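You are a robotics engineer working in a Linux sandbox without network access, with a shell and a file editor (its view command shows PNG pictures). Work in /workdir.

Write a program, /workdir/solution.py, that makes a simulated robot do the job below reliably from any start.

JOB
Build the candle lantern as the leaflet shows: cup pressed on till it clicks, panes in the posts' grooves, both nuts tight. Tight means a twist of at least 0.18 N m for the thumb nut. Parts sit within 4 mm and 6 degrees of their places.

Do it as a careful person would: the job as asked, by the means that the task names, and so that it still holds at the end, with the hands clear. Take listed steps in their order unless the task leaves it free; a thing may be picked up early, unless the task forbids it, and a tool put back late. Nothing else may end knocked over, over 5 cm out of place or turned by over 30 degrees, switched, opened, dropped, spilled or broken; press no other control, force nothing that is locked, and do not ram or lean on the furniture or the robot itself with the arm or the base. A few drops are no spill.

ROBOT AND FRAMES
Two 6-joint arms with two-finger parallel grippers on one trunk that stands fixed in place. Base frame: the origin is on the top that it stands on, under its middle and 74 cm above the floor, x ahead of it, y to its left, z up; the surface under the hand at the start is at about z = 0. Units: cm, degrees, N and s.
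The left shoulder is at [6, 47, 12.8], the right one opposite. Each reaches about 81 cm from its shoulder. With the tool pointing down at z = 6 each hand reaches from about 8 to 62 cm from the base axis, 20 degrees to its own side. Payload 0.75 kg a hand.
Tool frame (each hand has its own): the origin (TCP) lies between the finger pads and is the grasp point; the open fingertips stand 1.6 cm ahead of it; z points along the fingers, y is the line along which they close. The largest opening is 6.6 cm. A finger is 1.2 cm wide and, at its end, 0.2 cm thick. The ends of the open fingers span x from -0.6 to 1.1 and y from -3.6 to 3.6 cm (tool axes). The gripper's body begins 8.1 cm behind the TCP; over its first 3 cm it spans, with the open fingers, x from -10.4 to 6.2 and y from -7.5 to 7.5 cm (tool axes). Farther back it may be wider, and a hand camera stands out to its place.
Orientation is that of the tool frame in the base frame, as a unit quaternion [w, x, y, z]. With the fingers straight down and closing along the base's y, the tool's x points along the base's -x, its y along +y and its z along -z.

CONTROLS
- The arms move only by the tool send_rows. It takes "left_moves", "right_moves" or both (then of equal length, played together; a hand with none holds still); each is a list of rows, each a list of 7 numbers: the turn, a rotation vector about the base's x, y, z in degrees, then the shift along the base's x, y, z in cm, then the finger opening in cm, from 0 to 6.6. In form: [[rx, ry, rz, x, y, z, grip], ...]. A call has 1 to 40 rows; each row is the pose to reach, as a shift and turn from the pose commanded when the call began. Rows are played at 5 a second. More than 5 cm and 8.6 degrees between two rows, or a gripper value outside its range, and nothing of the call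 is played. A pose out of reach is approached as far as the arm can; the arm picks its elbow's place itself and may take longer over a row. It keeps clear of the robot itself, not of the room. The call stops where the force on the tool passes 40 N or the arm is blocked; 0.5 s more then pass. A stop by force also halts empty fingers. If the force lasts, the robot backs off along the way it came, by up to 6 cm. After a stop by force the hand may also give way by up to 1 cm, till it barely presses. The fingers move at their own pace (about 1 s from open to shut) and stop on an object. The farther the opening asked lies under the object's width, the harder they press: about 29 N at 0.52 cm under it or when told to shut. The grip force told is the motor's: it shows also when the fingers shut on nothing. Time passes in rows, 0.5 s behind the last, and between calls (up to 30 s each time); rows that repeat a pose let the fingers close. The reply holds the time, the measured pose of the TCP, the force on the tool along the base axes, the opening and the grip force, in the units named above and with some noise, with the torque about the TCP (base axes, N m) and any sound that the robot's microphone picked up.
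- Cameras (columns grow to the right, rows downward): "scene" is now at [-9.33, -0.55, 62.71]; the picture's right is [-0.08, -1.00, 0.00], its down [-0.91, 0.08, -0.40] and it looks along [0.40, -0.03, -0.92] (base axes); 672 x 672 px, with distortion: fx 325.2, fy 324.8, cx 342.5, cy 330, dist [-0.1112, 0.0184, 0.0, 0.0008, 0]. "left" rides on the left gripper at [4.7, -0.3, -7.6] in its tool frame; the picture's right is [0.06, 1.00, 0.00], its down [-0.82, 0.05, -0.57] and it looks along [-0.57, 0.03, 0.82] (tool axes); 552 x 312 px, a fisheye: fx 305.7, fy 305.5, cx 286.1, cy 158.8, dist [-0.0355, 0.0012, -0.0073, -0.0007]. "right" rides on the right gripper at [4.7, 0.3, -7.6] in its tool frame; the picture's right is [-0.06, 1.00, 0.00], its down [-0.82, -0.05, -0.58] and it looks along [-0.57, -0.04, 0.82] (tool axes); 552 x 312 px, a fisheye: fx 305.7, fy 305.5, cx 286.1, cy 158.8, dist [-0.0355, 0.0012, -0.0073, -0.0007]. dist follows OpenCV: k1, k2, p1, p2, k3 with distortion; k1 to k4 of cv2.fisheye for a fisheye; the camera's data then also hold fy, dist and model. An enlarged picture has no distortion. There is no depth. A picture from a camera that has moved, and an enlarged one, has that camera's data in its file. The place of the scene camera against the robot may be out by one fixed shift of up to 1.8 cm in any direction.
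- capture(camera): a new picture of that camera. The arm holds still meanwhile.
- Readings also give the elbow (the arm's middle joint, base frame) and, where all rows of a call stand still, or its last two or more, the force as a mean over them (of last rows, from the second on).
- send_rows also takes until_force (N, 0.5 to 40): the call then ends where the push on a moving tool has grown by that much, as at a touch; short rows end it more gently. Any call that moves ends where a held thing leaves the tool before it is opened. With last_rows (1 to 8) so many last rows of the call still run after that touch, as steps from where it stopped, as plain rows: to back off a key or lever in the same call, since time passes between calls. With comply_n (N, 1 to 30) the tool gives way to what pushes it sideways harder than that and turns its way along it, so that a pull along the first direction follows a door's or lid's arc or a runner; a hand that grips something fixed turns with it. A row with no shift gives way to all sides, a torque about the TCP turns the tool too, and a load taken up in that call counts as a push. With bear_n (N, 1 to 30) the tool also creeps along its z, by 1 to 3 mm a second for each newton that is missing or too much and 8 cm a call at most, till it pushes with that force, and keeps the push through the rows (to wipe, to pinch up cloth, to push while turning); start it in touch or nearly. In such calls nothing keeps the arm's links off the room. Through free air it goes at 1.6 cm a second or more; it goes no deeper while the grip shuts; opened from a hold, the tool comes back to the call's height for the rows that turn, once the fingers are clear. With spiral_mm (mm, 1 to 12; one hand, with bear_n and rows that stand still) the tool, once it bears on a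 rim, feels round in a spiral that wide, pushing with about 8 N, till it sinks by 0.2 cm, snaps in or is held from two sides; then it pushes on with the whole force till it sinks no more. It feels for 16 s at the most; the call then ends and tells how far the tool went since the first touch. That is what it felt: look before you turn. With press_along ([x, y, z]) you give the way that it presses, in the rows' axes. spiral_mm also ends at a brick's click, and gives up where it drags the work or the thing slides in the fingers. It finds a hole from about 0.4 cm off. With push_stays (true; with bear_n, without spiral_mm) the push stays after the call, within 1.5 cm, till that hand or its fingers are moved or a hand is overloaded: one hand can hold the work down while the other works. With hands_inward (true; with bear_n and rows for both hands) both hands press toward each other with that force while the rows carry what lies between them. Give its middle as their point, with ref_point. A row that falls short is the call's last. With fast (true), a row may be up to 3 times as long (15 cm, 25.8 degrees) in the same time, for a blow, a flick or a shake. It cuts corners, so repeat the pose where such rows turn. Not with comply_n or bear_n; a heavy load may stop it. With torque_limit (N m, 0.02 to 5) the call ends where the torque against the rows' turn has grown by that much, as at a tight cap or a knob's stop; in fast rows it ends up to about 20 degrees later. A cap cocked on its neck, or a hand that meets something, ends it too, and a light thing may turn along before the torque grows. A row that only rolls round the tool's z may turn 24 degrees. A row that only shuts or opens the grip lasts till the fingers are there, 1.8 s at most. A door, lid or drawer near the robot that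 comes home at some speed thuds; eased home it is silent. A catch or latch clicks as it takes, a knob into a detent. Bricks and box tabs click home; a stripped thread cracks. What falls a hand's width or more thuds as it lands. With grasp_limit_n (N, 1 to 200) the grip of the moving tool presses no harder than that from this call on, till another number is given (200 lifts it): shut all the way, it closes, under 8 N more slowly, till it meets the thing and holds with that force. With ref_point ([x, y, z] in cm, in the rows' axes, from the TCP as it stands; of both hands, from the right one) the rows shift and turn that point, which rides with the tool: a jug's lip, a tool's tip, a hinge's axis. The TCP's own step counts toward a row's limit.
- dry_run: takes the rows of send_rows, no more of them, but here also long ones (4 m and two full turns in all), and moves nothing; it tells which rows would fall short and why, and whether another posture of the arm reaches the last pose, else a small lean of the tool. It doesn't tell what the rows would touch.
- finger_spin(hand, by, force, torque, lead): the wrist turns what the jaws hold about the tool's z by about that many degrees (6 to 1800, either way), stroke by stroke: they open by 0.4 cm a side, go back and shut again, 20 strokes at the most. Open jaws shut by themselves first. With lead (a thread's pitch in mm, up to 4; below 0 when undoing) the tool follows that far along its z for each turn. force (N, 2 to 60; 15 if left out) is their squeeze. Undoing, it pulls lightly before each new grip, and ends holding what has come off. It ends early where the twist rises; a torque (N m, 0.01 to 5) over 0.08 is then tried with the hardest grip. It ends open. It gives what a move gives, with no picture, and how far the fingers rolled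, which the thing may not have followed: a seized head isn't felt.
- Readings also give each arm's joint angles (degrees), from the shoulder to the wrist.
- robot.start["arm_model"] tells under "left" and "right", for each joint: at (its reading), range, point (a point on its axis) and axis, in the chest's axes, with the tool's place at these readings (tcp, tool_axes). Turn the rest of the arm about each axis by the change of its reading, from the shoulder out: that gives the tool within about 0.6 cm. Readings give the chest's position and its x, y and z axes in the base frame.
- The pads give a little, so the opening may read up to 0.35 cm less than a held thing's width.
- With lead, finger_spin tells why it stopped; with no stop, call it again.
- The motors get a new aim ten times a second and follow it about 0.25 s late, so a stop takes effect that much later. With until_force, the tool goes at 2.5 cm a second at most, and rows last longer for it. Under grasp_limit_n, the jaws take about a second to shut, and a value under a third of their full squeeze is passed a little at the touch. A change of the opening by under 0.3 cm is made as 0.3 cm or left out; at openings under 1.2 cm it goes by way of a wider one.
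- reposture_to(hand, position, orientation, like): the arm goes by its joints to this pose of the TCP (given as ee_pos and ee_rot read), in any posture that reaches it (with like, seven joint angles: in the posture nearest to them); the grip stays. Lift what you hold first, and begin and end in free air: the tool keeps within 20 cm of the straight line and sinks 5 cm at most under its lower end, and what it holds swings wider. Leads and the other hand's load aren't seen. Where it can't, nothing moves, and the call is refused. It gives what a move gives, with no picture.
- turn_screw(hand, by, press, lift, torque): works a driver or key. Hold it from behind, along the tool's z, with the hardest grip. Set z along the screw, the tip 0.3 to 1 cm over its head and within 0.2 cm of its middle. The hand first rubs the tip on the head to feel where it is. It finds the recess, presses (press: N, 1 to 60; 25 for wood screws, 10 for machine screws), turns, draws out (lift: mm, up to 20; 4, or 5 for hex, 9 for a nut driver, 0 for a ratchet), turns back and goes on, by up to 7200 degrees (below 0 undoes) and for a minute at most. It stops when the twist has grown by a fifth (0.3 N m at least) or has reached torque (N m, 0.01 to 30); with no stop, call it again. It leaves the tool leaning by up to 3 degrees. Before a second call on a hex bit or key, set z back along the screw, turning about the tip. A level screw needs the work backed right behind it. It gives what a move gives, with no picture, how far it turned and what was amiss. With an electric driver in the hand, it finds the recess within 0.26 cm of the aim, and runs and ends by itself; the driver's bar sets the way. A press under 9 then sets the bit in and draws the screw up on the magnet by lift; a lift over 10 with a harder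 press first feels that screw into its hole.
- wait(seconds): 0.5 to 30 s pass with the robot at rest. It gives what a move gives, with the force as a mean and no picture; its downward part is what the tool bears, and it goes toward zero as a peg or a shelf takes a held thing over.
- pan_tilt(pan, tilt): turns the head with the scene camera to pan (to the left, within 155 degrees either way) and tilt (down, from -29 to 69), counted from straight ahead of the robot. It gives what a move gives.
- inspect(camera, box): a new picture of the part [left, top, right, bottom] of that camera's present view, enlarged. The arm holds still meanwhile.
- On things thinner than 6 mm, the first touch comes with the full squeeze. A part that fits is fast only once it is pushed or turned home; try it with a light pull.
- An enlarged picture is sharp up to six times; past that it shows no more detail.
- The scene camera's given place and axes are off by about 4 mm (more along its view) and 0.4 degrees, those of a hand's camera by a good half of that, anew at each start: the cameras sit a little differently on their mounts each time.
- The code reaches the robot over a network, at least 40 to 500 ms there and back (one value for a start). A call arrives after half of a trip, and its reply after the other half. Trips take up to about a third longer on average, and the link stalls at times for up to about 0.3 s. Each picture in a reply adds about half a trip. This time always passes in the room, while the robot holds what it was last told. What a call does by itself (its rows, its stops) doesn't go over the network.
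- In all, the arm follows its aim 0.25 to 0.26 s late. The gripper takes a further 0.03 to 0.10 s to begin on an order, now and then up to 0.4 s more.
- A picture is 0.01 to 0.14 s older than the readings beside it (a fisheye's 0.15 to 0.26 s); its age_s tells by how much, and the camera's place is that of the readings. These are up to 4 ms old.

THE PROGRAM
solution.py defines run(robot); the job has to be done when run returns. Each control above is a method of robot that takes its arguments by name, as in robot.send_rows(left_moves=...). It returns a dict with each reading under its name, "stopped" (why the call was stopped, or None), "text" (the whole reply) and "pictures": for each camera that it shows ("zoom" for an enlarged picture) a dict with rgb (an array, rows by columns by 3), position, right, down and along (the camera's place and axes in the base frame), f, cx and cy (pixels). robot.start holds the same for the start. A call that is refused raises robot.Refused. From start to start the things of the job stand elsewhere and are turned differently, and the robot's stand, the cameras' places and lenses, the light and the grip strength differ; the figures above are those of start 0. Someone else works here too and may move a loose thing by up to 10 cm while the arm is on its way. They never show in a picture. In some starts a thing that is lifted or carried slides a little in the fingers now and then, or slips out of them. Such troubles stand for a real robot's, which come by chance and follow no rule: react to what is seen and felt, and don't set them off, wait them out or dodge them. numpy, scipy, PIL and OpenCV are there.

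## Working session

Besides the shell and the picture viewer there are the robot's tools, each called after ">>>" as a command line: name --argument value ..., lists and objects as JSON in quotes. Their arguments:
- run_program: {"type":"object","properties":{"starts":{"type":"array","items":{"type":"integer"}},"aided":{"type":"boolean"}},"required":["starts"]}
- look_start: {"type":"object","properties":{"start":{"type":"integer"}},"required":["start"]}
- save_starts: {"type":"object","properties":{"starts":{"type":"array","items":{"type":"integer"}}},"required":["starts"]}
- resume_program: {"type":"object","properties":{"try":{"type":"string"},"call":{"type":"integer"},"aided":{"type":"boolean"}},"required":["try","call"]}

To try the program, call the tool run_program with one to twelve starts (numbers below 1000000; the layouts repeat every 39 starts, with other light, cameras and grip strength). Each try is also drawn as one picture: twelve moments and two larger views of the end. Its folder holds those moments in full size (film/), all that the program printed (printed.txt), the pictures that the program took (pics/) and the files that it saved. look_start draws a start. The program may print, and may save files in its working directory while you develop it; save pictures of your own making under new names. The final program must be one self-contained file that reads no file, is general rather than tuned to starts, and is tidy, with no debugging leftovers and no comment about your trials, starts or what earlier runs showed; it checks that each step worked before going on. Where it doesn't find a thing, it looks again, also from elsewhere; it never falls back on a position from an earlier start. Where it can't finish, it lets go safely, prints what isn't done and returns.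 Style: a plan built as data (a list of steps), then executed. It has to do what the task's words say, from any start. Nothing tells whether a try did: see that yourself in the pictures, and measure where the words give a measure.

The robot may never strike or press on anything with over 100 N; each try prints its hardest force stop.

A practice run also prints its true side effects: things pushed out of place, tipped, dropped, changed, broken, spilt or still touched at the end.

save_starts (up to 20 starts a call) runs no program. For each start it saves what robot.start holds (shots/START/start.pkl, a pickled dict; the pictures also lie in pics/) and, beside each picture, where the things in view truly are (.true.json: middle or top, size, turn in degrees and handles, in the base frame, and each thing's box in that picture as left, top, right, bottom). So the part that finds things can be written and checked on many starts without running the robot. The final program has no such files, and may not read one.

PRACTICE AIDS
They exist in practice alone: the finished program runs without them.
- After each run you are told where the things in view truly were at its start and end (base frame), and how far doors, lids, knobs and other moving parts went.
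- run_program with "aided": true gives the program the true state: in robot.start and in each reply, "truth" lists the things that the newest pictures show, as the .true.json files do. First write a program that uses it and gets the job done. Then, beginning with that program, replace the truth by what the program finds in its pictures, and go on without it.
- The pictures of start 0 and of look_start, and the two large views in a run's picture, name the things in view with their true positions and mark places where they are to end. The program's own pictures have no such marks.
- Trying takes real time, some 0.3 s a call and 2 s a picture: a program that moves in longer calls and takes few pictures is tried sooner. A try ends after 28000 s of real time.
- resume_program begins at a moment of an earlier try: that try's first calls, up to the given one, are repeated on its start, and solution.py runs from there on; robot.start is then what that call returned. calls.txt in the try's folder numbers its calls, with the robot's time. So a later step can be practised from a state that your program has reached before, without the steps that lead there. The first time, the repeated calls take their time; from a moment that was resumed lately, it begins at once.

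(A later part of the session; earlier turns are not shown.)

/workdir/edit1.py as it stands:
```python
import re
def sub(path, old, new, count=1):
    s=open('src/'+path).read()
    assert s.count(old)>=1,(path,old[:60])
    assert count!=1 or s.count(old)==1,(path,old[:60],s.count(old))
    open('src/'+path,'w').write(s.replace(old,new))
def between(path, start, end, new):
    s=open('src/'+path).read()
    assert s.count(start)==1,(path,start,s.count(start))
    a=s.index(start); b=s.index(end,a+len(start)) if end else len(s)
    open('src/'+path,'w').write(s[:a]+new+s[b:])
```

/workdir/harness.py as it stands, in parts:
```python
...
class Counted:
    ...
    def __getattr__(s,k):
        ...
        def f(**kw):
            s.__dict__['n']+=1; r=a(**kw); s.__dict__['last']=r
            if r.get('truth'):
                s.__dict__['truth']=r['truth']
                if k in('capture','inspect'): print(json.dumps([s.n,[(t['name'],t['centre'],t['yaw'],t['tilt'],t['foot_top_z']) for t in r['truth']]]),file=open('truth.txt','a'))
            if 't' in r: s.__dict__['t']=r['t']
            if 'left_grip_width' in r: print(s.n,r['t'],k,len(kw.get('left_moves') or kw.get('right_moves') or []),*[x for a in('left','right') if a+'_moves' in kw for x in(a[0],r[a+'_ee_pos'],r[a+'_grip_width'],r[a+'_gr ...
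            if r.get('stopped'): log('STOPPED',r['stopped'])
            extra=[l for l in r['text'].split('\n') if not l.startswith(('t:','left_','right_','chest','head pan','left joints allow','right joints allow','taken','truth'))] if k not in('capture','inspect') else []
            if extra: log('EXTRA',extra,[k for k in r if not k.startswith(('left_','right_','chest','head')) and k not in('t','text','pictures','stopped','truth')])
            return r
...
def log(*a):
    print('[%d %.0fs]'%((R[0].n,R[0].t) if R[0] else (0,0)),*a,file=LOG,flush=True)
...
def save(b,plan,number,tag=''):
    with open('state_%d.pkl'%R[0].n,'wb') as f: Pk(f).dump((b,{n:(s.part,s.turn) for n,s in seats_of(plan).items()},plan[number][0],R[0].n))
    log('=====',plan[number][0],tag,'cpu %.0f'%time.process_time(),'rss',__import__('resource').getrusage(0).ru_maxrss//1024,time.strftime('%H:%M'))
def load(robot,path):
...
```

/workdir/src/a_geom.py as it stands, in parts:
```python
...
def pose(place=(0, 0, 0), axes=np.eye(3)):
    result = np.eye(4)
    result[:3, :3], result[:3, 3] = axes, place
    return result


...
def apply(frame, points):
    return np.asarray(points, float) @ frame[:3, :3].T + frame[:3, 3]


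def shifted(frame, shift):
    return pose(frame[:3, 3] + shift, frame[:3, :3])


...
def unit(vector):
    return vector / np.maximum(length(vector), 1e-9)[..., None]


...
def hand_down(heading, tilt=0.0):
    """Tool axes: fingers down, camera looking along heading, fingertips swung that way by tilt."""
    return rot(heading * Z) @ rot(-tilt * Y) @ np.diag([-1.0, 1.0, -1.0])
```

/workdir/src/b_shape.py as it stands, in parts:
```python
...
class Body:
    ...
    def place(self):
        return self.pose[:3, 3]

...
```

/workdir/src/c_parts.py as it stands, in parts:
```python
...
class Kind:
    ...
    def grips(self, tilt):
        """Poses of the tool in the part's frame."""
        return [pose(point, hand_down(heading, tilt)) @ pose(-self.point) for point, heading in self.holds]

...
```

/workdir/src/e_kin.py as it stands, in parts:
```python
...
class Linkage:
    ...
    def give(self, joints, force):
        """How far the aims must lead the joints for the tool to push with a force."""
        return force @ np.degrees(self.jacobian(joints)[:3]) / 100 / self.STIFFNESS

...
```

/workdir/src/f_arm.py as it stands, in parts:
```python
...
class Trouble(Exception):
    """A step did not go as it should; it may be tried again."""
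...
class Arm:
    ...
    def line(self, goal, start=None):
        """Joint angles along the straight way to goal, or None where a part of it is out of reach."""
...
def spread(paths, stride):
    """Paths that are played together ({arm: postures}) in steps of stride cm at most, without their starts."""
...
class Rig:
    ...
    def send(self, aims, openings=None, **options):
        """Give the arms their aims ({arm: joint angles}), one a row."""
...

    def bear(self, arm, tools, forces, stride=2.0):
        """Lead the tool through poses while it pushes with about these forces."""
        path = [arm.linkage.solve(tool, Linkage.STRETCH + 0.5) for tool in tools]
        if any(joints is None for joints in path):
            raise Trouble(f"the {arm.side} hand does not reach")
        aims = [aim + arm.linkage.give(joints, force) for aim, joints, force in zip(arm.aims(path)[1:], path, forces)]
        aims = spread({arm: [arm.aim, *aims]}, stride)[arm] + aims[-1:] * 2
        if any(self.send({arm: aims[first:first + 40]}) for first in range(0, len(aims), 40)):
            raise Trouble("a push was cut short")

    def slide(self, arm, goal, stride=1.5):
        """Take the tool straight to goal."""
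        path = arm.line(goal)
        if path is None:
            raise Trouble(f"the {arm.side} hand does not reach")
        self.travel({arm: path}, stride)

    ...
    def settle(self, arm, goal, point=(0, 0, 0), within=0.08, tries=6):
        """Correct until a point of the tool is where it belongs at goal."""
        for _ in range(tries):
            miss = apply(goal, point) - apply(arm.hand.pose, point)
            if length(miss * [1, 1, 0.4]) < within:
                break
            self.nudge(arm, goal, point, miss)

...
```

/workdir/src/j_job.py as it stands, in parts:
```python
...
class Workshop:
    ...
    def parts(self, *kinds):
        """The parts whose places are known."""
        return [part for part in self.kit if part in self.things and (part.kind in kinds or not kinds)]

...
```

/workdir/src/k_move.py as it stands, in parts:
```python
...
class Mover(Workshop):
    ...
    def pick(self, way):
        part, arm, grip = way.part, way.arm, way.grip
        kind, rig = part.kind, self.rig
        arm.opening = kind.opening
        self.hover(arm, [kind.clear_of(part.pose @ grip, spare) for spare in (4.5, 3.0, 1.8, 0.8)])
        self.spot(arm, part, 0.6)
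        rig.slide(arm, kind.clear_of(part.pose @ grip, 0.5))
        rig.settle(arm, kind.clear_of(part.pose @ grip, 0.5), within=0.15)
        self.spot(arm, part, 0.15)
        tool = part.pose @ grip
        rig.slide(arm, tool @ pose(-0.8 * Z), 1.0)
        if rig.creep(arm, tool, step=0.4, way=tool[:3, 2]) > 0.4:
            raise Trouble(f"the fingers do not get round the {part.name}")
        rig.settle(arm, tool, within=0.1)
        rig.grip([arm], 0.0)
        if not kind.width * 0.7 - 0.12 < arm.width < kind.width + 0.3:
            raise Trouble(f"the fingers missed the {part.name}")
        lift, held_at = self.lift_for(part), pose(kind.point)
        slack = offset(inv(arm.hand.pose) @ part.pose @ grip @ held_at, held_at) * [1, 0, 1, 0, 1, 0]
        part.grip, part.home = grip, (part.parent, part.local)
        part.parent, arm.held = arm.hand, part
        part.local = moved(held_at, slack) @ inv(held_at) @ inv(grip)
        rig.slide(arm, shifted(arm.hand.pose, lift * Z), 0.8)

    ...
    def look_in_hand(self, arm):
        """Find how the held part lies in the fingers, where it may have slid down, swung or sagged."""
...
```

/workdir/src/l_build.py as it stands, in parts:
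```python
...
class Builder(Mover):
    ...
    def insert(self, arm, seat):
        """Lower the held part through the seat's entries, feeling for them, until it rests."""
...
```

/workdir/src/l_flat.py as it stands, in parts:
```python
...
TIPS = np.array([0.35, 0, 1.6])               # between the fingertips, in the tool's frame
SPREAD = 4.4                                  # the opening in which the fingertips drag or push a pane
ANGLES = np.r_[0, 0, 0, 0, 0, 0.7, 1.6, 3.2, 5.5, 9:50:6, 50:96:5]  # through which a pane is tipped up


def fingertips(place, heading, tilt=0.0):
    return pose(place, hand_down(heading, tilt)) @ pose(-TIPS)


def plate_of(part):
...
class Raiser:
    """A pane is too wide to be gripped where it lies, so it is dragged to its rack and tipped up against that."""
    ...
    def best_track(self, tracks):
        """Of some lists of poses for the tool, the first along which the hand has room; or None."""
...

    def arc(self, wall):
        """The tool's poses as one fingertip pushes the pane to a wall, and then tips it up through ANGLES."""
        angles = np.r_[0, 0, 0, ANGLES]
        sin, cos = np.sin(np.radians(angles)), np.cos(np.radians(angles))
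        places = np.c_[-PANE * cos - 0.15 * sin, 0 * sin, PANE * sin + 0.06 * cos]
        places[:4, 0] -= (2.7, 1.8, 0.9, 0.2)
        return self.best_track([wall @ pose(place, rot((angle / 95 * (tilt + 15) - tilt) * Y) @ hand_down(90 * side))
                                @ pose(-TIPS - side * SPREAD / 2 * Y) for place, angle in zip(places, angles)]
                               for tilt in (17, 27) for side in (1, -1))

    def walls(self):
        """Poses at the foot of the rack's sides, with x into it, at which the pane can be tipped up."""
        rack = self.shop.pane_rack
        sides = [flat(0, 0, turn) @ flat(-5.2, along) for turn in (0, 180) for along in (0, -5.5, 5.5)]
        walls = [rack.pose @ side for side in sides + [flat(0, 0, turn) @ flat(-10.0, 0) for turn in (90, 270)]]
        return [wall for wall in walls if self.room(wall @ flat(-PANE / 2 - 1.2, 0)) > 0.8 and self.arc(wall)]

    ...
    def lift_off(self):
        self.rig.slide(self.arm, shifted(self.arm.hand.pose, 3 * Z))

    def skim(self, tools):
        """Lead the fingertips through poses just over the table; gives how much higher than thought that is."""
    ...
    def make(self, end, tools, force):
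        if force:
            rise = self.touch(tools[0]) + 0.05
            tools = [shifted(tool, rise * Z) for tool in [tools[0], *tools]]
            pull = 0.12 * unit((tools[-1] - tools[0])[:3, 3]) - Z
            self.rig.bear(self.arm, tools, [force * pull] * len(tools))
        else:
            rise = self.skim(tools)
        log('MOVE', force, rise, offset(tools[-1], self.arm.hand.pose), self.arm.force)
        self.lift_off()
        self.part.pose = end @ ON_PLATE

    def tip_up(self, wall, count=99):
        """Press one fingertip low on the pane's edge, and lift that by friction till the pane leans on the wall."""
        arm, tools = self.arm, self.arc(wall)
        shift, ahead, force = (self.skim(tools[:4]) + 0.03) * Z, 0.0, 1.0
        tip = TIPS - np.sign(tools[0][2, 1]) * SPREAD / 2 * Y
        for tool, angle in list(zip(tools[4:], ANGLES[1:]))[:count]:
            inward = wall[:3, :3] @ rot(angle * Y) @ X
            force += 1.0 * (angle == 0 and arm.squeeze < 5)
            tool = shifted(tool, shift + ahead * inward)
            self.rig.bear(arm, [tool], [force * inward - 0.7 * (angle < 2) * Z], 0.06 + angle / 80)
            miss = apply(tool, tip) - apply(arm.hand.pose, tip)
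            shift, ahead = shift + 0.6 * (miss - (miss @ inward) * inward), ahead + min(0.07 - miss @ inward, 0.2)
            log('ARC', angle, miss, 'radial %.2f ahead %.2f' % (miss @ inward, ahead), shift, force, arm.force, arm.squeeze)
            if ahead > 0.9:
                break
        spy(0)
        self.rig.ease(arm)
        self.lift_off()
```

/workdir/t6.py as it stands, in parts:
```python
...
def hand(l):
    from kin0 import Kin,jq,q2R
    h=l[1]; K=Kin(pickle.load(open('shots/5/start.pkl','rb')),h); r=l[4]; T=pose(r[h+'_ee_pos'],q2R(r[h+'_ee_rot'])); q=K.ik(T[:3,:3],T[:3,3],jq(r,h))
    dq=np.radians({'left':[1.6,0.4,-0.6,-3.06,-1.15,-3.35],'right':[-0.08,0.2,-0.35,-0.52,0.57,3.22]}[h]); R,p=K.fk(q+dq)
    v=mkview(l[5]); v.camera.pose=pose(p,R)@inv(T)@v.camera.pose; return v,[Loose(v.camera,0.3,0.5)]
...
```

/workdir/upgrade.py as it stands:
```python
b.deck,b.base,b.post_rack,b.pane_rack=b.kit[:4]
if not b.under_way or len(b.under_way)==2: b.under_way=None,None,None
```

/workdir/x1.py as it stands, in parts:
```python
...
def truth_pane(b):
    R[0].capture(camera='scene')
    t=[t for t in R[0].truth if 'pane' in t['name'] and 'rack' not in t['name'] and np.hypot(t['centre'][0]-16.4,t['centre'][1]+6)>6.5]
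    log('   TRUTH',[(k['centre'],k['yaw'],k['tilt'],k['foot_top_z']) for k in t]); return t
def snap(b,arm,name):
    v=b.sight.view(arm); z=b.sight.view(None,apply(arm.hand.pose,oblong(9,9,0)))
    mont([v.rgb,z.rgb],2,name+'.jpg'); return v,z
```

```bash
cd /workdir; cat runs/055_start123/log.txt | grep -v skim | sed 's/\[[0-9]* [0-9]*s\]//' | cut -c1-130
```

```text
 ARC 0.0 [0.03 0.04 0.  ] radial 0.03 ahead 0.04 [-0.    0.02 -0.08] 2.0 [-10.9  -8.   11.8] 2.5
 ARC 0.0 [0.04 0.07 0.  ] radial 0.04 ahead 0.08 [-0.    0.06 -0.08] 3.0 [-11.4  -7.1  13.2] 3.8
 ARC 0.0 [ 0.03  0.1  -0.01] radial 0.03 ahead 0.11 [-0.    0.12 -0.09] 4.0 [-16.1  -9.   13.6] 6.3
 ARC 0.0 [ 0.07  0.14 -0.02] radial 0.07 ahead 0.11 [-0.    0.21 -0.1 ] 4.0 [-17.2  -9.9  19.7] 6.1
 ARC 0.7 [0.07 0.23 0.11] radial 0.07 ahead 0.11 [-0.    0.34 -0.03] 4.0 [-12.8  -6.6   0.4] 6.3
 ARC 1.6 [0.06 0.38 0.22] radial 0.06 ahead 0.12 [0.   0.57 0.1 ] 4.0 [-11.8  -1.7  -6.4] 6.2
 ARC 3.2 [0.08 0.59 0.31] radial 0.07 ahead 0.12 [0.01 0.93 0.29] 4.0 [-13.3  -2.4  -5.2] 6.6
    TRUTH [([23.9, -27.2, 0.4], 90.0, 87, [0.0, 0.9])]
 ARC 0.0 [0.01 0.02 0.01] radial 0.01 ahead 0.06 [-0.    0.01 -0.05] 2.0 [-10.5  -7.4  10.4] 3.1
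 ARC 0.0 [0.03 0.03 0.01] radial 0.03 ahead 0.09 [-0.    0.03 -0.05] 3.0 [-9.9 -1.4  3.3] 4.4
 ARC 0.0 [0.05 0.06 0.02] radial 0.05 ahead 0.11 [-0.    0.07 -0.04] 4.0 [-14.1  -8.    9.8] 5.6
 ARC 0.0 [0.06 0.11 0.03] radial 0.07 ahead 0.12 [-0.    0.14 -0.02] 4.0 [-16.5  -6.4  12.5] 5.4
 ARC 0.7 [0.06 0.18 0.13] radial 0.06 ahead 0.13 [0.   0.24 0.05] 4.0 [-11.6  -1.   -6.8] 6.6
 ARC 1.6 [0.07 0.27 0.25] radial 0.07 ahead 0.13 [0.   0.4  0.21] 4.0 [-11.5  -0.2  -8.4] 5.9
 ARC 3.2 [0.08 0.45 0.28] radial 0.06 ahead 0.14 [0.01 0.67 0.38] 4.0 [-12.4  -1.6  -7. ] 6.3
    TRUTH [([23.9, -27.2, 0.5], 90.0, 87, [0.0, 1.0])]
 ARC 0.0 [-0.06  0.   -0.14] radial -0.06 ahead 0.13 [-0.    0.   -0.12] 2.0 [-9.8 -6.4 15.3] 3.9
 ARC 0.0 [ 0.07 -0.04 -0.2 ] radial 0.07 ahead 0.13 [ 0.   -0.02 -0.24] 3.0 [-15.8  -7.3  19.2] 3.3
 ARC 0.0 [ 0.05 -0.08 -0.29] radial 0.05 ahead 0.15 [ 0.   -0.07 -0.42] 4.0 [-17.3  -8.3  23.1] 5.2
 STOPPED stopped in row 8 (right hand): the force on the tool passed its limit at 48 N (the readings are from after the stop); the
 EXTRA ['stops so far: 1, the hardest at 48 N', 'stopped in row 8 (right hand): the force on the tool passed its limit at 48 N (th
 a push was cut short
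 EXTRA ['stops so far: 1, the hardest at 48 N'] ["right joints allow a turn about the tool's z of", 'stops so far']
 EXTRA ['stops so far: 1, the hardest at 48 N'] ["right joints allow a turn about the tool's z of", 'stops so far']
 EXTRA ['stops so far: 1, the hardest at 48 N'] ["right joints allow a turn about the tool's z of", 'stops so far']
 EXTRA ['stops so far: 1, the hardest at 48 N'] ["right joints allow a turn about the tool's z of", 'stops so far']
 EXTRA ['stops so far: 1, the hardest at 48 N'] ["right joints allow a turn about the tool's z of", 'stops so far']
 EXTRA ['stops so far: 1, the hardest at 48 N'] ["right joints allow a turn about the tool's z of", 'stops so far']
 EXTRA ['stops so far: 1, the hardest at 48 N'] ["right joints allow a turn about the tool's z of", 'stops so far']
 EXTRA ['stops so far: 1, the hardest at 48 N'] ["right joints allow a turn about the tool's z of", 'stops so far']
 EXTRA ['stops so far: 1, the hardest at 48 N'] ["right joints allow a turn about the tool's z of", 'stops so far']
 EXTRA ['stops so far: 1, the hardest at 48 N'] ["right joints allow a turn about the tool's z of", 'stops so far']
 EXTRA ['stops so far: 1, the hardest at 48 N'] ["right joints allow a turn about the tool's z of", 'stops so far']
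 EXTRA ['stops so far: 1, the hardest at 48 N'] ["right joints allow a turn about the tool's z of", 'stops so far']
 ARC 0.0 [ 0.05 -0.17 -0.01] radial 0.05 ahead 0.02 [ 0.   -0.1  -0.09] 2.0 [-10.1  -6.3  11. ] 3.1
 EXTRA ['stops so far: 1, the hardest at 48 N'] ["right joints allow a turn about the tool's z of", 'stops so far']
 ARC 0.0 [ 0.06 -0.23 -0.14] radial 0.05 ahead 0.04 [ 0.   -0.24 -0.17] 3.0 [-5.4  9.3 -5.1] 3.8
 EXTRA ['stops so far: 1, the hardest at 48 N'] ["right joints allow a turn about the tool's z of", 'stops so far']
 ARC 0.0 [ 0.07 -0.31 -0.08] radial 0.07 ahead 0.04 [ 0.   -0.43 -0.22] 4.0 [-13.9   0.   15.7] 4.1
 EXTRA ['stops so far: 1, the hardest at 48 N'] ["right joints allow a turn about the tool's z of", 'stops so far']
 ARC 0.0 [ 0.07 -0.39 -0.18] radial 0.07 ahead 0.04 [ 0.   -0.66 -0.33] 5.0 [-10.8   9.9  -1.4] 5.6
 EXTRA ['stops so far: 1, the hardest at 48 N'] ["right joints allow a turn about the tool's z of", 'stops so far']
 ARC 0.7 [ 0.08 -0.42 -0.21] radial 0.08 ahead 0.03 [ 0.   -0.92 -0.45] 5.0 [-12.2  10.6  -4.5] 6.6
 EXTRA ['stops so far: 1, the hardest at 48 N'] ["right joints allow a turn about the tool's z of", 'stops so far']
 ARC 1.6 [ 0.15 -0.42 -0.15] radial 0.15 ahead -0.05 [-0.   -1.17 -0.54] 5.0 [-13.4  10.2  -5. ] 7.0
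 EXTRA ['stops so far: 1, the hardest at 48 N'] ["right joints allow a turn about the tool's z of", 'stops so far']
 ARC 3.2 [ 0.12 -0.54 -0.15] radial 0.12 ahead -0.10 [-0.   -1.49 -0.63] 5.0 [-12.4  10.5  -4.3] 6.5
    TRUTH [([23.7, -27.4, 0.3], 93.0, 88, [0.0, 0.7])]
 EXTRA ['stops so far: 1, the hardest at 48 N'] ["right joints allow a turn about the tool's z of", 'stops so far']
 EXTRA ['stops so far: 1, the hardest at 48 N'] ["right joints allow a turn about the tool's z of", 'stops so far']
 EXTRA ['stops so far: 1, the hardest at 48 N'] ["right joints allow a turn about the tool's z of", 'stops so far']
 EXTRA ['stops so far: 1, the hardest at 48 N'] ["right joints allow a turn about the tool's z of", 'stops so far']
 EXTRA ['stops so far: 1, the hardest at 48 N'] ["right joints allow a turn about the tool's z of", 'stops so far']
 EXTRA ['stops so far: 1, the hardest at 48 N'] ["right joints allow a turn about the tool's z of", 'stops so far']
 EXTRA ['stops so far: 1, the hardest at 48 N'] ["right joints allow a turn about the tool's z of", 'stops so far']
 EXTRA ['stops so far: 1, the hardest at 48 N'] ["right joints allow a turn about the tool's z of", 'stops so far']
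 EXTRA ['stops so far: 1, the hardest at 48 N'] ["right joints allow a turn about the tool's z of", 'stops so far']
 EXTRA ['stops so far: 1, the hardest at 48 N'] ["right joints allow a turn about the tool's z of", 'stops so far']
 EXTRA ['stops so far: 1, the hardest at 48 N'] ["right joints allow a turn about the tool's z of", 'stops so far']
 EXTRA ['stops so far: 1, the hardest at 48 N'] ["right joints allow a turn about the tool's z of", 'stops so far']
 EXTRA ['stops so far: 1, the hardest at 48 N'] ["right joints allow a turn about the tool's z of", 'stops so far']
 EXTRA ['stops so far: 1, the hardest at 48 N'] ["right joints allow a turn about the tool's z of", 'stops so far']
 ARC 0.0 [ 0.02  0.   -0.  ] radial 0.02 ahead 0.05 [-0.    0.   -0.07] 2.0 [-11.1  -2.9  14.3] 3.4
 EXTRA ['stops so far: 1, the hardest at 48 N'] ["right joints allow a turn about the tool's z of", 'stops so far']
 ARC 0.0 [ 0.04  0.01 -0.02] radial 0.04 ahead 0.08 [-0.    0.   -0.08] 3.0 [-9.1  3.1  1.8] 4.3
 EXTRA ['stops so far: 1, the hardest at 48 N'] ["right joints allow a turn about the tool's z of", 'stops so far']
 ARC 0.0 [ 0.05  0.01 -0.03] radial 0.05 ahead 0.11 [-0.    0.01 -0.1 ] 4.0 [-15.6  -4.6  11.1] 5.1
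 EXTRA ['stops so far: 1, the hardest at 48 N'] ["right joints allow a turn about the tool's z of", 'stops so far']
 ARC 0.0 [ 0.06  0.02 -0.04] radial 0.06 ahead 0.12 [-0.    0.02 -0.12] 4.0 [-17.3 -10.9  15.8] 6.1
 EXTRA ['stops so far: 1, the hardest at 48 N'] ["right joints allow a turn about the tool's z of", 'stops so far']
 ARC 0.7 [0.07 0.06 0.04] radial 0.07 ahead 0.12 [ 0.    0.05 -0.1 ] 4.0 [-12.9  -1.4  -5. ] 6.9
 EXTRA ['stops so far: 1, the hardest at 48 N'] ["right joints allow a turn about the tool's z of", 'stops so far']
 ARC 1.6 [0.05 0.08 0.06] radial 0.05 ahead 0.14 [ 0.    0.1  -0.06] 4.0 [-12.4   2.1  -4.4] 6.6
 EXTRA ['stops so far: 1, the hardest at 48 N'] ["right joints allow a turn about the tool's z of", 'stops so far']
 ARC 3.2 [0.09 0.13 0.11] radial 0.08 ahead 0.12 [0.   0.18 0.01] 4.0 [-11.7   0.1  -8.1] 6.1
 EXTRA ['stops so far: 1, the hardest at 48 N'] ["right joints allow a turn about the tool's z of", 'stops so far']
 ARC 5.5 [0.06 0.19 0.13] radial 0.05 ahead 0.14 [0.01 0.29 0.09] 4.0 [-12.7  -1.8  -6. ] 6.3
 EXTRA ['stops so far: 1, the hardest at 48 N'] ["right joints allow a turn about the tool's z of", 'stops so far']
 ARC 9.0 [0.11 0.34 0.26] radial 0.07 ahead 0.14 [0.04 0.49 0.25] 4.0 [-13.2  -0.9  -5.1] 6.5
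 EXTRA ['stops so far: 1, the hardest at 48 N'] ["right joints allow a turn about the tool's z of", 'stops so far']
 ARC 15.0 [0.03 0.45 0.19] radial -0.02 ahead 0.23 [0.07 0.76 0.36] 4.0 [-12.7  -2.1  -2.9] 5.5
 EXTRA ['stops so far: 1, the hardest at 48 N'] ["right joints allow a turn about the tool's z of", 'stops so far']
 ARC 21.0 [-0.94  0.36 -0.01] radial -0.87 ahead 0.43 [-0.01  0.98  0.17] 4.0 [-2.   1.5 -3.7] 0.2
 EXTRA ['stops so far: 1, the hardest at 48 N'] ["right joints allow a turn about the tool's z of", 'stops so far']
 ARC 27.0 [-1.04  0.52  0.21] radial -1.02 ahead 0.63 [-0.09  1.29  0.02] 4.0 [-4.2 -4.9 -1.3] 0.2
 EXTRA ['stops so far: 1, the hardest at 48 N'] ["right joints allow a turn about the tool's z of", 'stops so far']
 ARC 33.0 [-0.95  0.48  0.23] radial -0.93 ahead 0.83 [-0.19  1.58 -0.14] 4.0 [-4.4 -4.4 -2.1] 0.4
 EXTRA ['stops so far: 1, the hardest at 48 N'] ["right joints allow a turn about the tool's z of", 'stops so far']
 ARC 39.0 [-0.95  0.54  0.3 ] radial -0.93 ahead 1.03 [-0.33  1.91 -0.31] 4.0 [-4.7 -5.5 -2. ] 0.0
    TRUTH [([25.8, -26.9, 4.8], 90.0, 43, [0.0, 9.5])]
 EXTRA ['stops so far: 1, the hardest at 48 N'] ["right joints allow a turn about the tool's z of", 'stops so far']
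 EXTRA ['stops so far: 1, the hardest at 48 N'] ["right joints allow a turn about the tool's z of", 'stops so far']
    TRUTH [([23.5, -26.9, 0.2], 90.0, 90, [0.0, 0.3])]
 ===== slide pane 4 in  cpu 3 rss 121 13:40
```

```bash
cd /workdir; cat > e1.py <<'EOF'
from edit1 import *
between('l_flat.py','    def tip_up(self, wall, count=99):',None,'''    def tip_up(self, wall):
        """Press one fingertip low on the pane's edge, and lift that by friction till the pane leans on the wall."""
        arm, tools = self.arm, self.arc(wall)
        rise, aside, ahead, force = self.skim(tools[:4]) + 0.03, np.zeros(3), 0.0, 1.0
        tip = TIPS - np.sign(tools[0][2, 1]) * SPREAD / 2 * Y
        for tool, angle in zip(tools[4:], ANGLES[1:]):
            inward = wall[:3, :3] @ rot(angle * Y) @ X
            force += 1.0 * (angle == 0 and arm.squeeze < 5)
            tool, aside = shifted(tool, rise * Z + ahead * inward), aside - (aside @ inward) * inward
            self.rig.bear(arm, [shifted(tool, aside)], [force * inward - 0.7 * (angle < 2) * Z], 0.06 + angle / 80)
            miss = apply(tool, tip) - apply(arm.hand.pose, tip)
            aside, ahead = aside + 0.4 * miss, min(ahead + min(0.07 - miss @ inward, 0.2), 0.6)
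            log('ARC', angle, miss, 'radial %.2f ahead %.2f' % (miss @ inward, ahead), aside, force, arm.force, arm.squeeze)
        spy(0)
        self.lift_off()
''')
sub('l_flat.py','50:96:5]','49:95:5]')
sub('l_flat.py','9:50:6','9:46:6')
EOF
python e1.py
sed -i "s/not l.startswith(('t:',/not l.startswith(('stops so far','t:',/" harness.py
cat > solution.py <<'EOF'
import sys; sys.path.insert(0,'/workdir')
def run(robot):
    import x1 as X, dev, time
    from x1 import np,log,flat,rot,pose,Z,shifted,apply
    b,plan,k=X.load(robot,'046_start123/state_748.pkl'); arm=b.right; rig=b.rig
    part=[p for p in b.parts(X.GLASS) if p.parent is None][0]
    dev.spy=lambda k:(X.truth_pane(b))
    r=X.Raiser(b,part)
    try: r.tip_up(b.wall)
    except X.Trouble as e: log(e); r.lift_off()
    dev.spy(99); X.snap(b,arm,'end')
    X.save(b,plan,k)
EOF
```

```text
(no output)
```

>>> resume_program --try "046_start123" --call 748 --aided true

```text
start 123: the program ran to its end; ended at 1187 s after 41 calls; force stops 0; side effects: none; picture: runs/056_start123/film.png
truly, at the start (base frame, cm): lantern base middle [27.8, -1.3, 9.5], turned -66.0 degrees; beeswax candle middle [-0.2, -20.8, 3.5], turned -116.0 degrees; corner post middle [37.5, 35.4, 8.5], turned -90.0 degrees; glass pane middle [35.5, -19.4, 7.0], turned 0.0 degrees; corner post middle [37.5, 29.8, 8.5], turned 0.0 degrees; glass pane middle [35.5, -24.4, 7.0], turned 0.0 degrees; corner post middle [37.5, 24.2, 8.5], turned -90.0 degrees; glass pane middle [35.5, -29.6, 7.0], turned 0.0 degrees; corner post middle [37.5, 18.6, 8.5], turned 180.0 degrees; glass pane middle [35.5, -34.4, 7.0], turned 0.0 degrees; top frame middle [12.9, 28.6, 0.8], turned -163.0 degrees; copper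 hood middle [9.3, -9.0, 2.8], turned 21.0 degrees; strap handle middle [27.0, -42.6, 3.8], turned 156.0 degrees; candle cup middle [10.5, 9.7, 1.7], turned -143.0 degrees; thumb nut middle [6.3, -27.2, 0.8], turned 90.0 degrees; thumb nut middle [21.7, -28.0, 0.8], turned 59.0 degrees
truly, at the end (base frame, cm): lantern base middle [16.3, -6.0, 9.5], turned -136.0 degrees; beeswax candle middle [16.3, -5.9, 7.1], turned 139.0 degrees; corner post middle [9.5, -5.9, 8.7], turned -48.0 degrees; glass pane middle [19.8, -9.4, 8.7], turned 44.0 degrees; corner post middle [16.2, -12.7, 8.7], turned 44.0 degrees; glass pane middle [13.0, -2.5, 8.7], turned 44.0 degrees; corner post middle [23.1, -6.1, 8.7], turned 134.0 degrees; glass pane middle [19.8, -2.7, 8.7], turned 134.0 degrees; corner post middle [16.4, 0.8, 8.7], turned -136.0 degrees; glass pane middle [31.3, -26.9, 3.0], turned 96.0 degrees; top frame middle [12.9, 28.6, 0.8], turned -163.0 degrees; copper hood middle [50.2, -29.9, 2.8], turned -70.0 degrees; strap handle middle [30.2, -45.9, 3.8], turned -159.0 degrees; candle cup middle [16.3, -6.0, 3.9], turned 127.0 degrees; thumb nut middle [6.3, -27.2, 0.8], turned 90.0 degrees; thumb nut middle [46.4, -46.0, 0.8], turned -4.0 degrees
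```

```bash
cd /workdir; cat runs/056_start123/log.txt | grep -v skim | sed 's/\[[0-9]* [0-9]*s\]//' | cut -c1-130
```

```text
 ARC 0.0 [ 0.04  0.1  -0.01] radial 0.04 ahead 0.03 [ 0.02  0.04 -0.  ] 2.0 [-10.3  -6.4  14.3] 4.4
 ARC 0.0 [ 0.06  0.09 -0.01] radial 0.06 ahead 0.04 [ 0.02  0.08 -0.01] 3.0 [-13.6  -7.5  12.4] 3.8
 ARC 0.0 [ 0.05  0.11 -0.01] radial 0.05 ahead 0.06 [ 0.02  0.12 -0.01] 4.0 [-16.4 -12.7  17.4] 5.6
 ARC 0.0 [ 0.05  0.11 -0.02] radial 0.05 ahead 0.08 [ 0.02  0.16 -0.01] 4.0 [-18.9 -10.5  18. ] 5.6
 ARC 0.7 [0.07 0.11 0.14] radial 0.07 ahead 0.08 [0.03 0.2  0.04] 4.0 [-16.1  -7.4  12.1] 5.5
 ARC 1.6 [0.05 0.11 0.18] radial 0.04 ahead 0.11 [0.02 0.25 0.11] 4.0 [-11.7   1.3  -4.3] 6.6
 ARC 3.2 [0.06 0.05 0.19] radial 0.05 ahead 0.13 [0.03 0.27 0.19] 4.0 [-13.   -2.2  -7.8] 5.9
 ARC 5.5 [0.08 0.09 0.15] radial 0.07 ahead 0.14 [0.05 0.3  0.25] 4.0 [-14.7  -2.   -7.5] 6.8
 ARC 9.0 [0.09 0.08 0.07] radial 0.08 ahead 0.13 [0.08 0.34 0.28] 4.0 [-13.8  -2.9  -5.9] 7.1
 ARC 15.0 [0.06 0.03 0.08] radial 0.04 ahead 0.16 [0.1  0.35 0.31] 4.0 [-14.9  -3.1  -3.9] 6.9
 ARC 21.0 [-0.05 -0.05 -0.02] radial -0.04 ahead 0.27 [0.1  0.33 0.3 ] 4.0 [-15.4  -3.   -1.1] 7.4
 ARC 27.0 [-1.52  0.02 -0.28] radial -1.23 ahead 0.47 [-0.47  0.33  0.16] 4.0 [-2.3  0.6 -4.5] 1.0
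 ARC 33.0 [-1.25  0.1   0.45] radial -1.29 ahead 0.60 [-0.56  0.38  0.08] 4.0 [-4.7 -4.3 -1.6] 0.5
 ARC 39.0 [-1.13  0.14  0.62] radial -1.27 ahead 0.60 [-0.63  0.43  0.02] 4.0 [-4.6 -4.5 -1.3] 0.4
 ARC 45.0 [-1.    0.05  0.73] radial -1.22 ahead 0.60 [-0.71  0.45 -0.01] 4.0 [-4.6 -4.1 -0.5] 0.3
 ARC 49.0 [-0.88 -0.06  0.92] radial -1.27 ahead 0.60 [-0.76  0.43  0.01] 4.0 [-4.4 -4.4 -1.3] 0.0
 ARC 54.0 [-0.73  0.03  0.92] radial -1.17 ahead 0.60 [-0.79  0.44  0.01] 4.0 [-4.5 -4.3 -1.7] 0.3
 ARC 59.0 [-0.62  0.05  0.98] radial -1.16 ahead 0.60 [-0.82  0.46  0.05] 4.0 [-6.1 -4.  -2.1] 0.7
 ARC 64.0 [-0.49 -0.    1.1 ] radial -1.20 ahead 0.60 [-0.84  0.46  0.13] 4.0 [-6.2 -3.9 -1.5] 0.8
 ARC 69.0 [-0.34  0.02  1.02] radial -1.07 ahead 0.60 [-0.82  0.47  0.14] 4.0 [-6.2 -3.9 -2.1] 0.4
 ARC 74.0 [-0.19 -0.07  1.06] radial -1.07 ahead 0.60 [-0.8   0.44  0.22] 4.0 [-5.9 -4.8 -1.3] 0.0
 ARC 79.0 [-0.13 -0.06  0.99] radial -1.00 ahead 0.60 [-0.78  0.42  0.25] 4.0 [-4.9 -3.6 -1.1] 0.2
 ARC 84.0 [-0.04 -0.04  1.07] radial -1.07 ahead 0.60 [-0.76  0.4   0.35] 4.0 [-6.3 -4.1 -1.3] 0.0
 ARC 89.0 [-0.01 -0.12  1.07] radial -1.07 ahead 0.60 [-0.76  0.35  0.42] 4.0 [-6.4 -3.4 -1. ] 0.1
 ARC 94.0 [ 0.12 -0.04  1.04] radial -1.04 ahead 0.60 [-0.74  0.34  0.47] 4.0 [-7.  -3.9 -1.5] 0.0
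    TRUTH [([31.8, -27.0, 5.4], 91.0, 34, [0.0, 10.9])]
    TRUTH [([31.3, -26.9, 3.0], 96.0, 90, [2.8, 3.1])]
 ===== slide pane 4 in  cpu 1 rss 121 13:44
```

```bash
cd /workdir; cat > e1.py <<'EOF'
from edit1 import *
between('l_flat.py','ANGLES = ','\n\n\ndef fingertips','''ANGLES = (0, 0, 0, 0, 0.7, 1.6, 3.2, 5.5, 9, 15, 21, 27, 33, 28, 38, 32, 44)  # of a pane as its edge is lifted''')
between('l_flat.py','    def arc(self, wall):','    def walls(self):','''    def arc(self, wall):
        """The tool's poses as one fingertip pushes the pane to a wall, lifts it, and gets under it to a grip."""
        def track(tilt, side):
            axes, finger = rot(-tilt * Y) @ hand_down(90 * side), TIPS + side * SPREAD / 2 * Y
            places = [(-PANE - spare, 0, 0.06) for spare in (2.7, 1.8, 0.9, 0.2)]
            places += [rot(angle * Y) @ (-PANE, 0, 0.06) - 0.25 * np.sin(np.radians(angle)) * X for angle in ANGLES]
            places += [rot(angle * Y) @ (1.4 - PANE, 0, 0) for angle in np.linspace(20, 79 - tilt, 6)]
            foot = wall @ pose((-0.16, 0, 0), axes @ hand_down(0).T)
            return [wall @ pose(place, axes) @ pose(-finger) for place in places] + [foot @ GLASS.grips(0)[0]]

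        return self.best_track(track(tilt, side) for tilt in (17, 27) for side in (1, -1))

''')
between('l_flat.py','    def tip_up(self, wall):',None,'''    def lift_edge(self, wall, tools, rise):
        """Press one fingertip low on the pane's edge and lift that by friction, till the finger slips under it."""
        arm, aside, ahead, force = self.arm, np.zeros(3), 0.0, 1.0
        tip = TIPS - np.sign(tools[0][2, 1]) * SPREAD / 2 * Y
        for tool, angle in zip(tools, ANGLES):
            inward = wall[:3, :3] @ rot(angle * Y) @ X
            force += angle == 0 and arm.squeeze < 5
            tool, aside = shifted(tool, rise * Z + ahead * inward), aside - (aside @ inward) * inward
            self.rig.bear(arm, shifted(tool, aside), force * inward - 0.7 * (angle < 2) * Z, 0.06 + angle / 70)
            miss = apply(tool, tip) - apply(arm.hand.pose, tip)
            log('ARC', angle, miss, 'radial %.2f ahead %.2f' % (miss @ inward, ahead), aside, force, arm.force, arm.squeeze)
            if miss @ inward < -0.5 and angle:
                return
            aside, ahead = aside + 0.4 * miss, ahead + min(0.07 - miss @ inward, 0.2)
        raise Trouble("the finger does not get under the pane")

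    def tip_up(self, wall):
        """Tip the pane up against a wall, and grip it."""
        tools = self.arc(wall)
        self.lift_edge(wall, tools[4:], self.skim(tools[:4]) + 0.03)
        height = self.arm.hand.place[2]
        for tool in tools[4 + len(ANGLES):-1]:
            if tool[2, 3] > height:
                self.rig.slide(self.arm, tool)
        self.rig.slide(self.arm, tools[-1], 0.8)
        spy(0)
        grip = GLASS.grips(0)[0]
        self.part.pose = tools[-1] @ inv(grip)
        self.shop.close_on(self.arm, self.part, grip)
''')
between('f_arm.py','    def bear(self','    def slide(','''    def bear(self, arm, goal, force, stride):
        """Lead the tool straight to goal while it pushes with about a force."""
        path = arm.line(goal)
        if path is None:
            raise Trouble(f"the {arm.side} hand does not reach")
        aims = [aim + arm.linkage.give(joints, force) for aim, joints in zip(arm.aims(path)[1:], path)]
        aims = spread({arm: [arm.aim, *aims]}, stride)[arm] + aims[-1:] * 2
        if any(self.send({arm: aims[first:first + 40]}) for first in range(0, len(aims), 40)):
            raise Trouble("a push was cut short")

''')
sub('l_flat.py','''            tools = [shifted(tool, rise * Z) for tool in [tools[0], *tools]]
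            pull = 0.12 * unit((tools[-1] - tools[0])[:3, 3]) - Z
            self.rig.bear(self.arm, tools, [force * pull] * len(tools))
''','''            pull = 0.12 * unit((tools[-1] - tools[0])[:3, 3]) - Z
            for tool in (tools[0], tools[-1]):
                self.rig.bear(self.arm, shifted(tool, rise * Z), force * pull, 1.0)
''')
sub('k_move.py','''        rig.settle(arm, tool, within=0.1)
        rig.grip([arm], 0.0)
''','''        rig.settle(arm, tool, within=0.1)
        self.close_on(arm, part, grip)

    def close_on(self, arm, part, grip):
        """Shut the fingers on a part, and lift it."""
        kind, rig = part.kind, self.rig
        rig.grip([arm], 0.0)
''')
EOF
python e1.py
cat > solution.py <<'EOF'
import sys; sys.path.insert(0,'/workdir')
def run(robot):
    import x1 as X, dev, time
    from x1 import np,log,flat,rot,pose,Z,shifted,apply
    b,plan,k=X.load(robot,'046_start123/state_748.pkl'); arm=b.right; rig=b.rig
    part=[p for p in b.parts(X.GLASS) if p.parent is None][0]
    dev.spy=lambda k:(X.truth_pane(b))
    r=X.Raiser(b,part)
    try: r.tip_up(b.wall); b.look_in_hand(arm)
    except X.Trouble as e: log(e); r.lift_off()
    dev.spy(99); X.snap(b,arm,'end')
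    X.save(b,plan,k)
EOF
```

```text
(no output)
```

>>> resume_program --try "046_start123" --call 748 --aided true

```text
start 123: the program ran to its end; ended at 1178 s after 35 calls; force stops 0; side effects: lantern pane is still touched; picture: runs/057_start123/film.png
truly, at the start (base frame, cm): lantern base middle [27.8, -1.3, 9.5], turned -66.0 degrees; beeswax candle middle [-0.2, -20.8, 3.5], turned -116.0 degrees; corner post middle [37.5, 35.4, 8.5], turned -90.0 degrees; glass pane middle [35.5, -19.4, 7.0], turned 0.0 degrees; corner post middle [37.5, 29.8, 8.5], turned 0.0 degrees; glass pane middle [35.5, -24.4, 7.0], turned 0.0 degrees; corner post middle [37.5, 24.2, 8.5], turned -90.0 degrees; glass pane middle [35.5, -29.6, 7.0], turned 0.0 degrees; corner post middle [37.5, 18.6, 8.5], turned 180.0 degrees; glass pane middle [35.5, -34.4, 7.0], turned 0.0 degrees; top frame middle [12.9, 28.6, 0.8], turned -163.0 degrees; copper hood middle [9.3, -9.0, 2.8], turned 21.0 degrees; strap handle middle [27.0, -42.6, 3.8], turned 156.0 degrees; candle cup middle [10.5, 9.7, 1.7], turned -143.0 degrees; thumb nut middle [6.3, -27.2, 0.8], turned 90.0 degrees; thumb nut middle [21.7, -28.0, 0.8], turned 59.0 degrees
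truly, at the end (base frame, cm): lantern base middle [16.3, -6.0, 9.5], turned -136.0 degrees; beeswax candle middle [16.3, -5.9, 7.1], turned 139.0 degrees; corner post middle [9.5, -5.9, 8.7], turned -48.0 degrees; glass pane middle [19.8, -9.4, 8.7], turned 44.0 degrees; corner post middle [16.2, -12.7, 8.7], turned 44.0 degrees; glass pane middle [13.0, -2.5, 8.7], turned 44.0 degrees; corner post middle [23.1, -6.1, 8.7], turned 134.0 degrees; glass pane middle [19.8, -2.7, 8.7], turned 134.0 degrees; corner post middle [16.4, 0.8, 8.7], turned -136.0 degrees; glass pane middle [28.4, -27.2, 8.1], turned 90.0 degrees; top frame middle [12.9, 28.6, 0.8], turned -163.0 degrees; copper hood middle [50.2, -29.9, 2.8], turned -70.0 degrees; strap handle middle [30.2, -45.9, 3.8], turned -159.0 degrees; candle cup middle [16.3, -6.0, 3.9], turned 127.0 degrees; thumb nut middle [6.3, -27.2, 0.8], turned 90.0 degrees; thumb nut middle [46.4, -46.0, 0.8], turned -4.0 degrees
```

```bash
cd /workdir; cat runs/057_start123/log.txt | grep -v skim | sed 's/\[[0-9]* [0-9]*s\]//' | cut -c1-130
```

```text
 ARC 0 [0.   0.01 0.01] radial 0.00 ahead 0.00 [0. 0. 0.] 2.0 [-10.2  -7.    8.8] 3.0
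 ARC 0 [0.06 0.01 0.  ] radial 0.06 ahead 0.07 [-0.  0.  0.] 3.0 [-9.4 -1.1  3.2] 4.6
 ARC 0 [0.04 0.04 0.02] radial 0.04 ahead 0.08 [-0.    0.01  0.01] 4.0 [-14.5  -5.8   9.4] 6.3
 ARC 0 [0.06 0.04 0.01] radial 0.06 ahead 0.11 [-0.    0.02  0.01] 4.0 [-13.8  -4.4   4. ] 6.4
 ARC 0.7 [0.07 0.03 0.1 ] radial 0.07 ahead 0.12 [0.   0.04 0.02] 4.0 [-12.3   2.8  -7. ] 6.2
 ARC 1.6 [0.09 0.01 0.04] radial 0.09 ahead 0.13 [0.   0.05 0.06] 4.0 [-11.9   1.6  -6.7] 6.1
 ARC 3.2 [0.03 0.05 0.04] radial 0.03 ahead 0.10 [0.   0.05 0.08] 4.0 [-11.7   1.   -6.7] 7.4
 ARC 5.5 [0.03 0.01 0.02] radial 0.03 ahead 0.14 [0.01 0.07 0.09] 4.0 [-12.1  -0.3  -6.1] 5.8
 ARC 9 [0.06 0.02 0.01] radial 0.06 ahead 0.18 [0.02 0.08 0.1 ] 4.0 [-14.3   0.1  -5.4] 6.3
 ARC 15 [ 0.04  0.02 -0.03] radial 0.05 ahead 0.19 [0.03 0.08 0.11] 4.0 [-13.6  -1.3  -3.4] 5.4
 ARC 21 [-1.15  0.17 -0.23] radial -0.99 ahead 0.22 [0.04 0.09 0.1 ] 4.0 [ 0.1  1.5 -6.2] 0.2
    TRUTH [([27.2, -27.2, 5.8], 90.0, 27, [0.0, 11.6])]
 INHAND pane sunk 0.28 [ 0.08  0.15  0.28 -0.92 -0.19  0.04] 0.91
    TRUTH [([28.4, -27.2, 8.1], 90.0, 16, [1.9, 14.4])]
 ===== slide pane 4 in  cpu 2 rss 188 13:48
```

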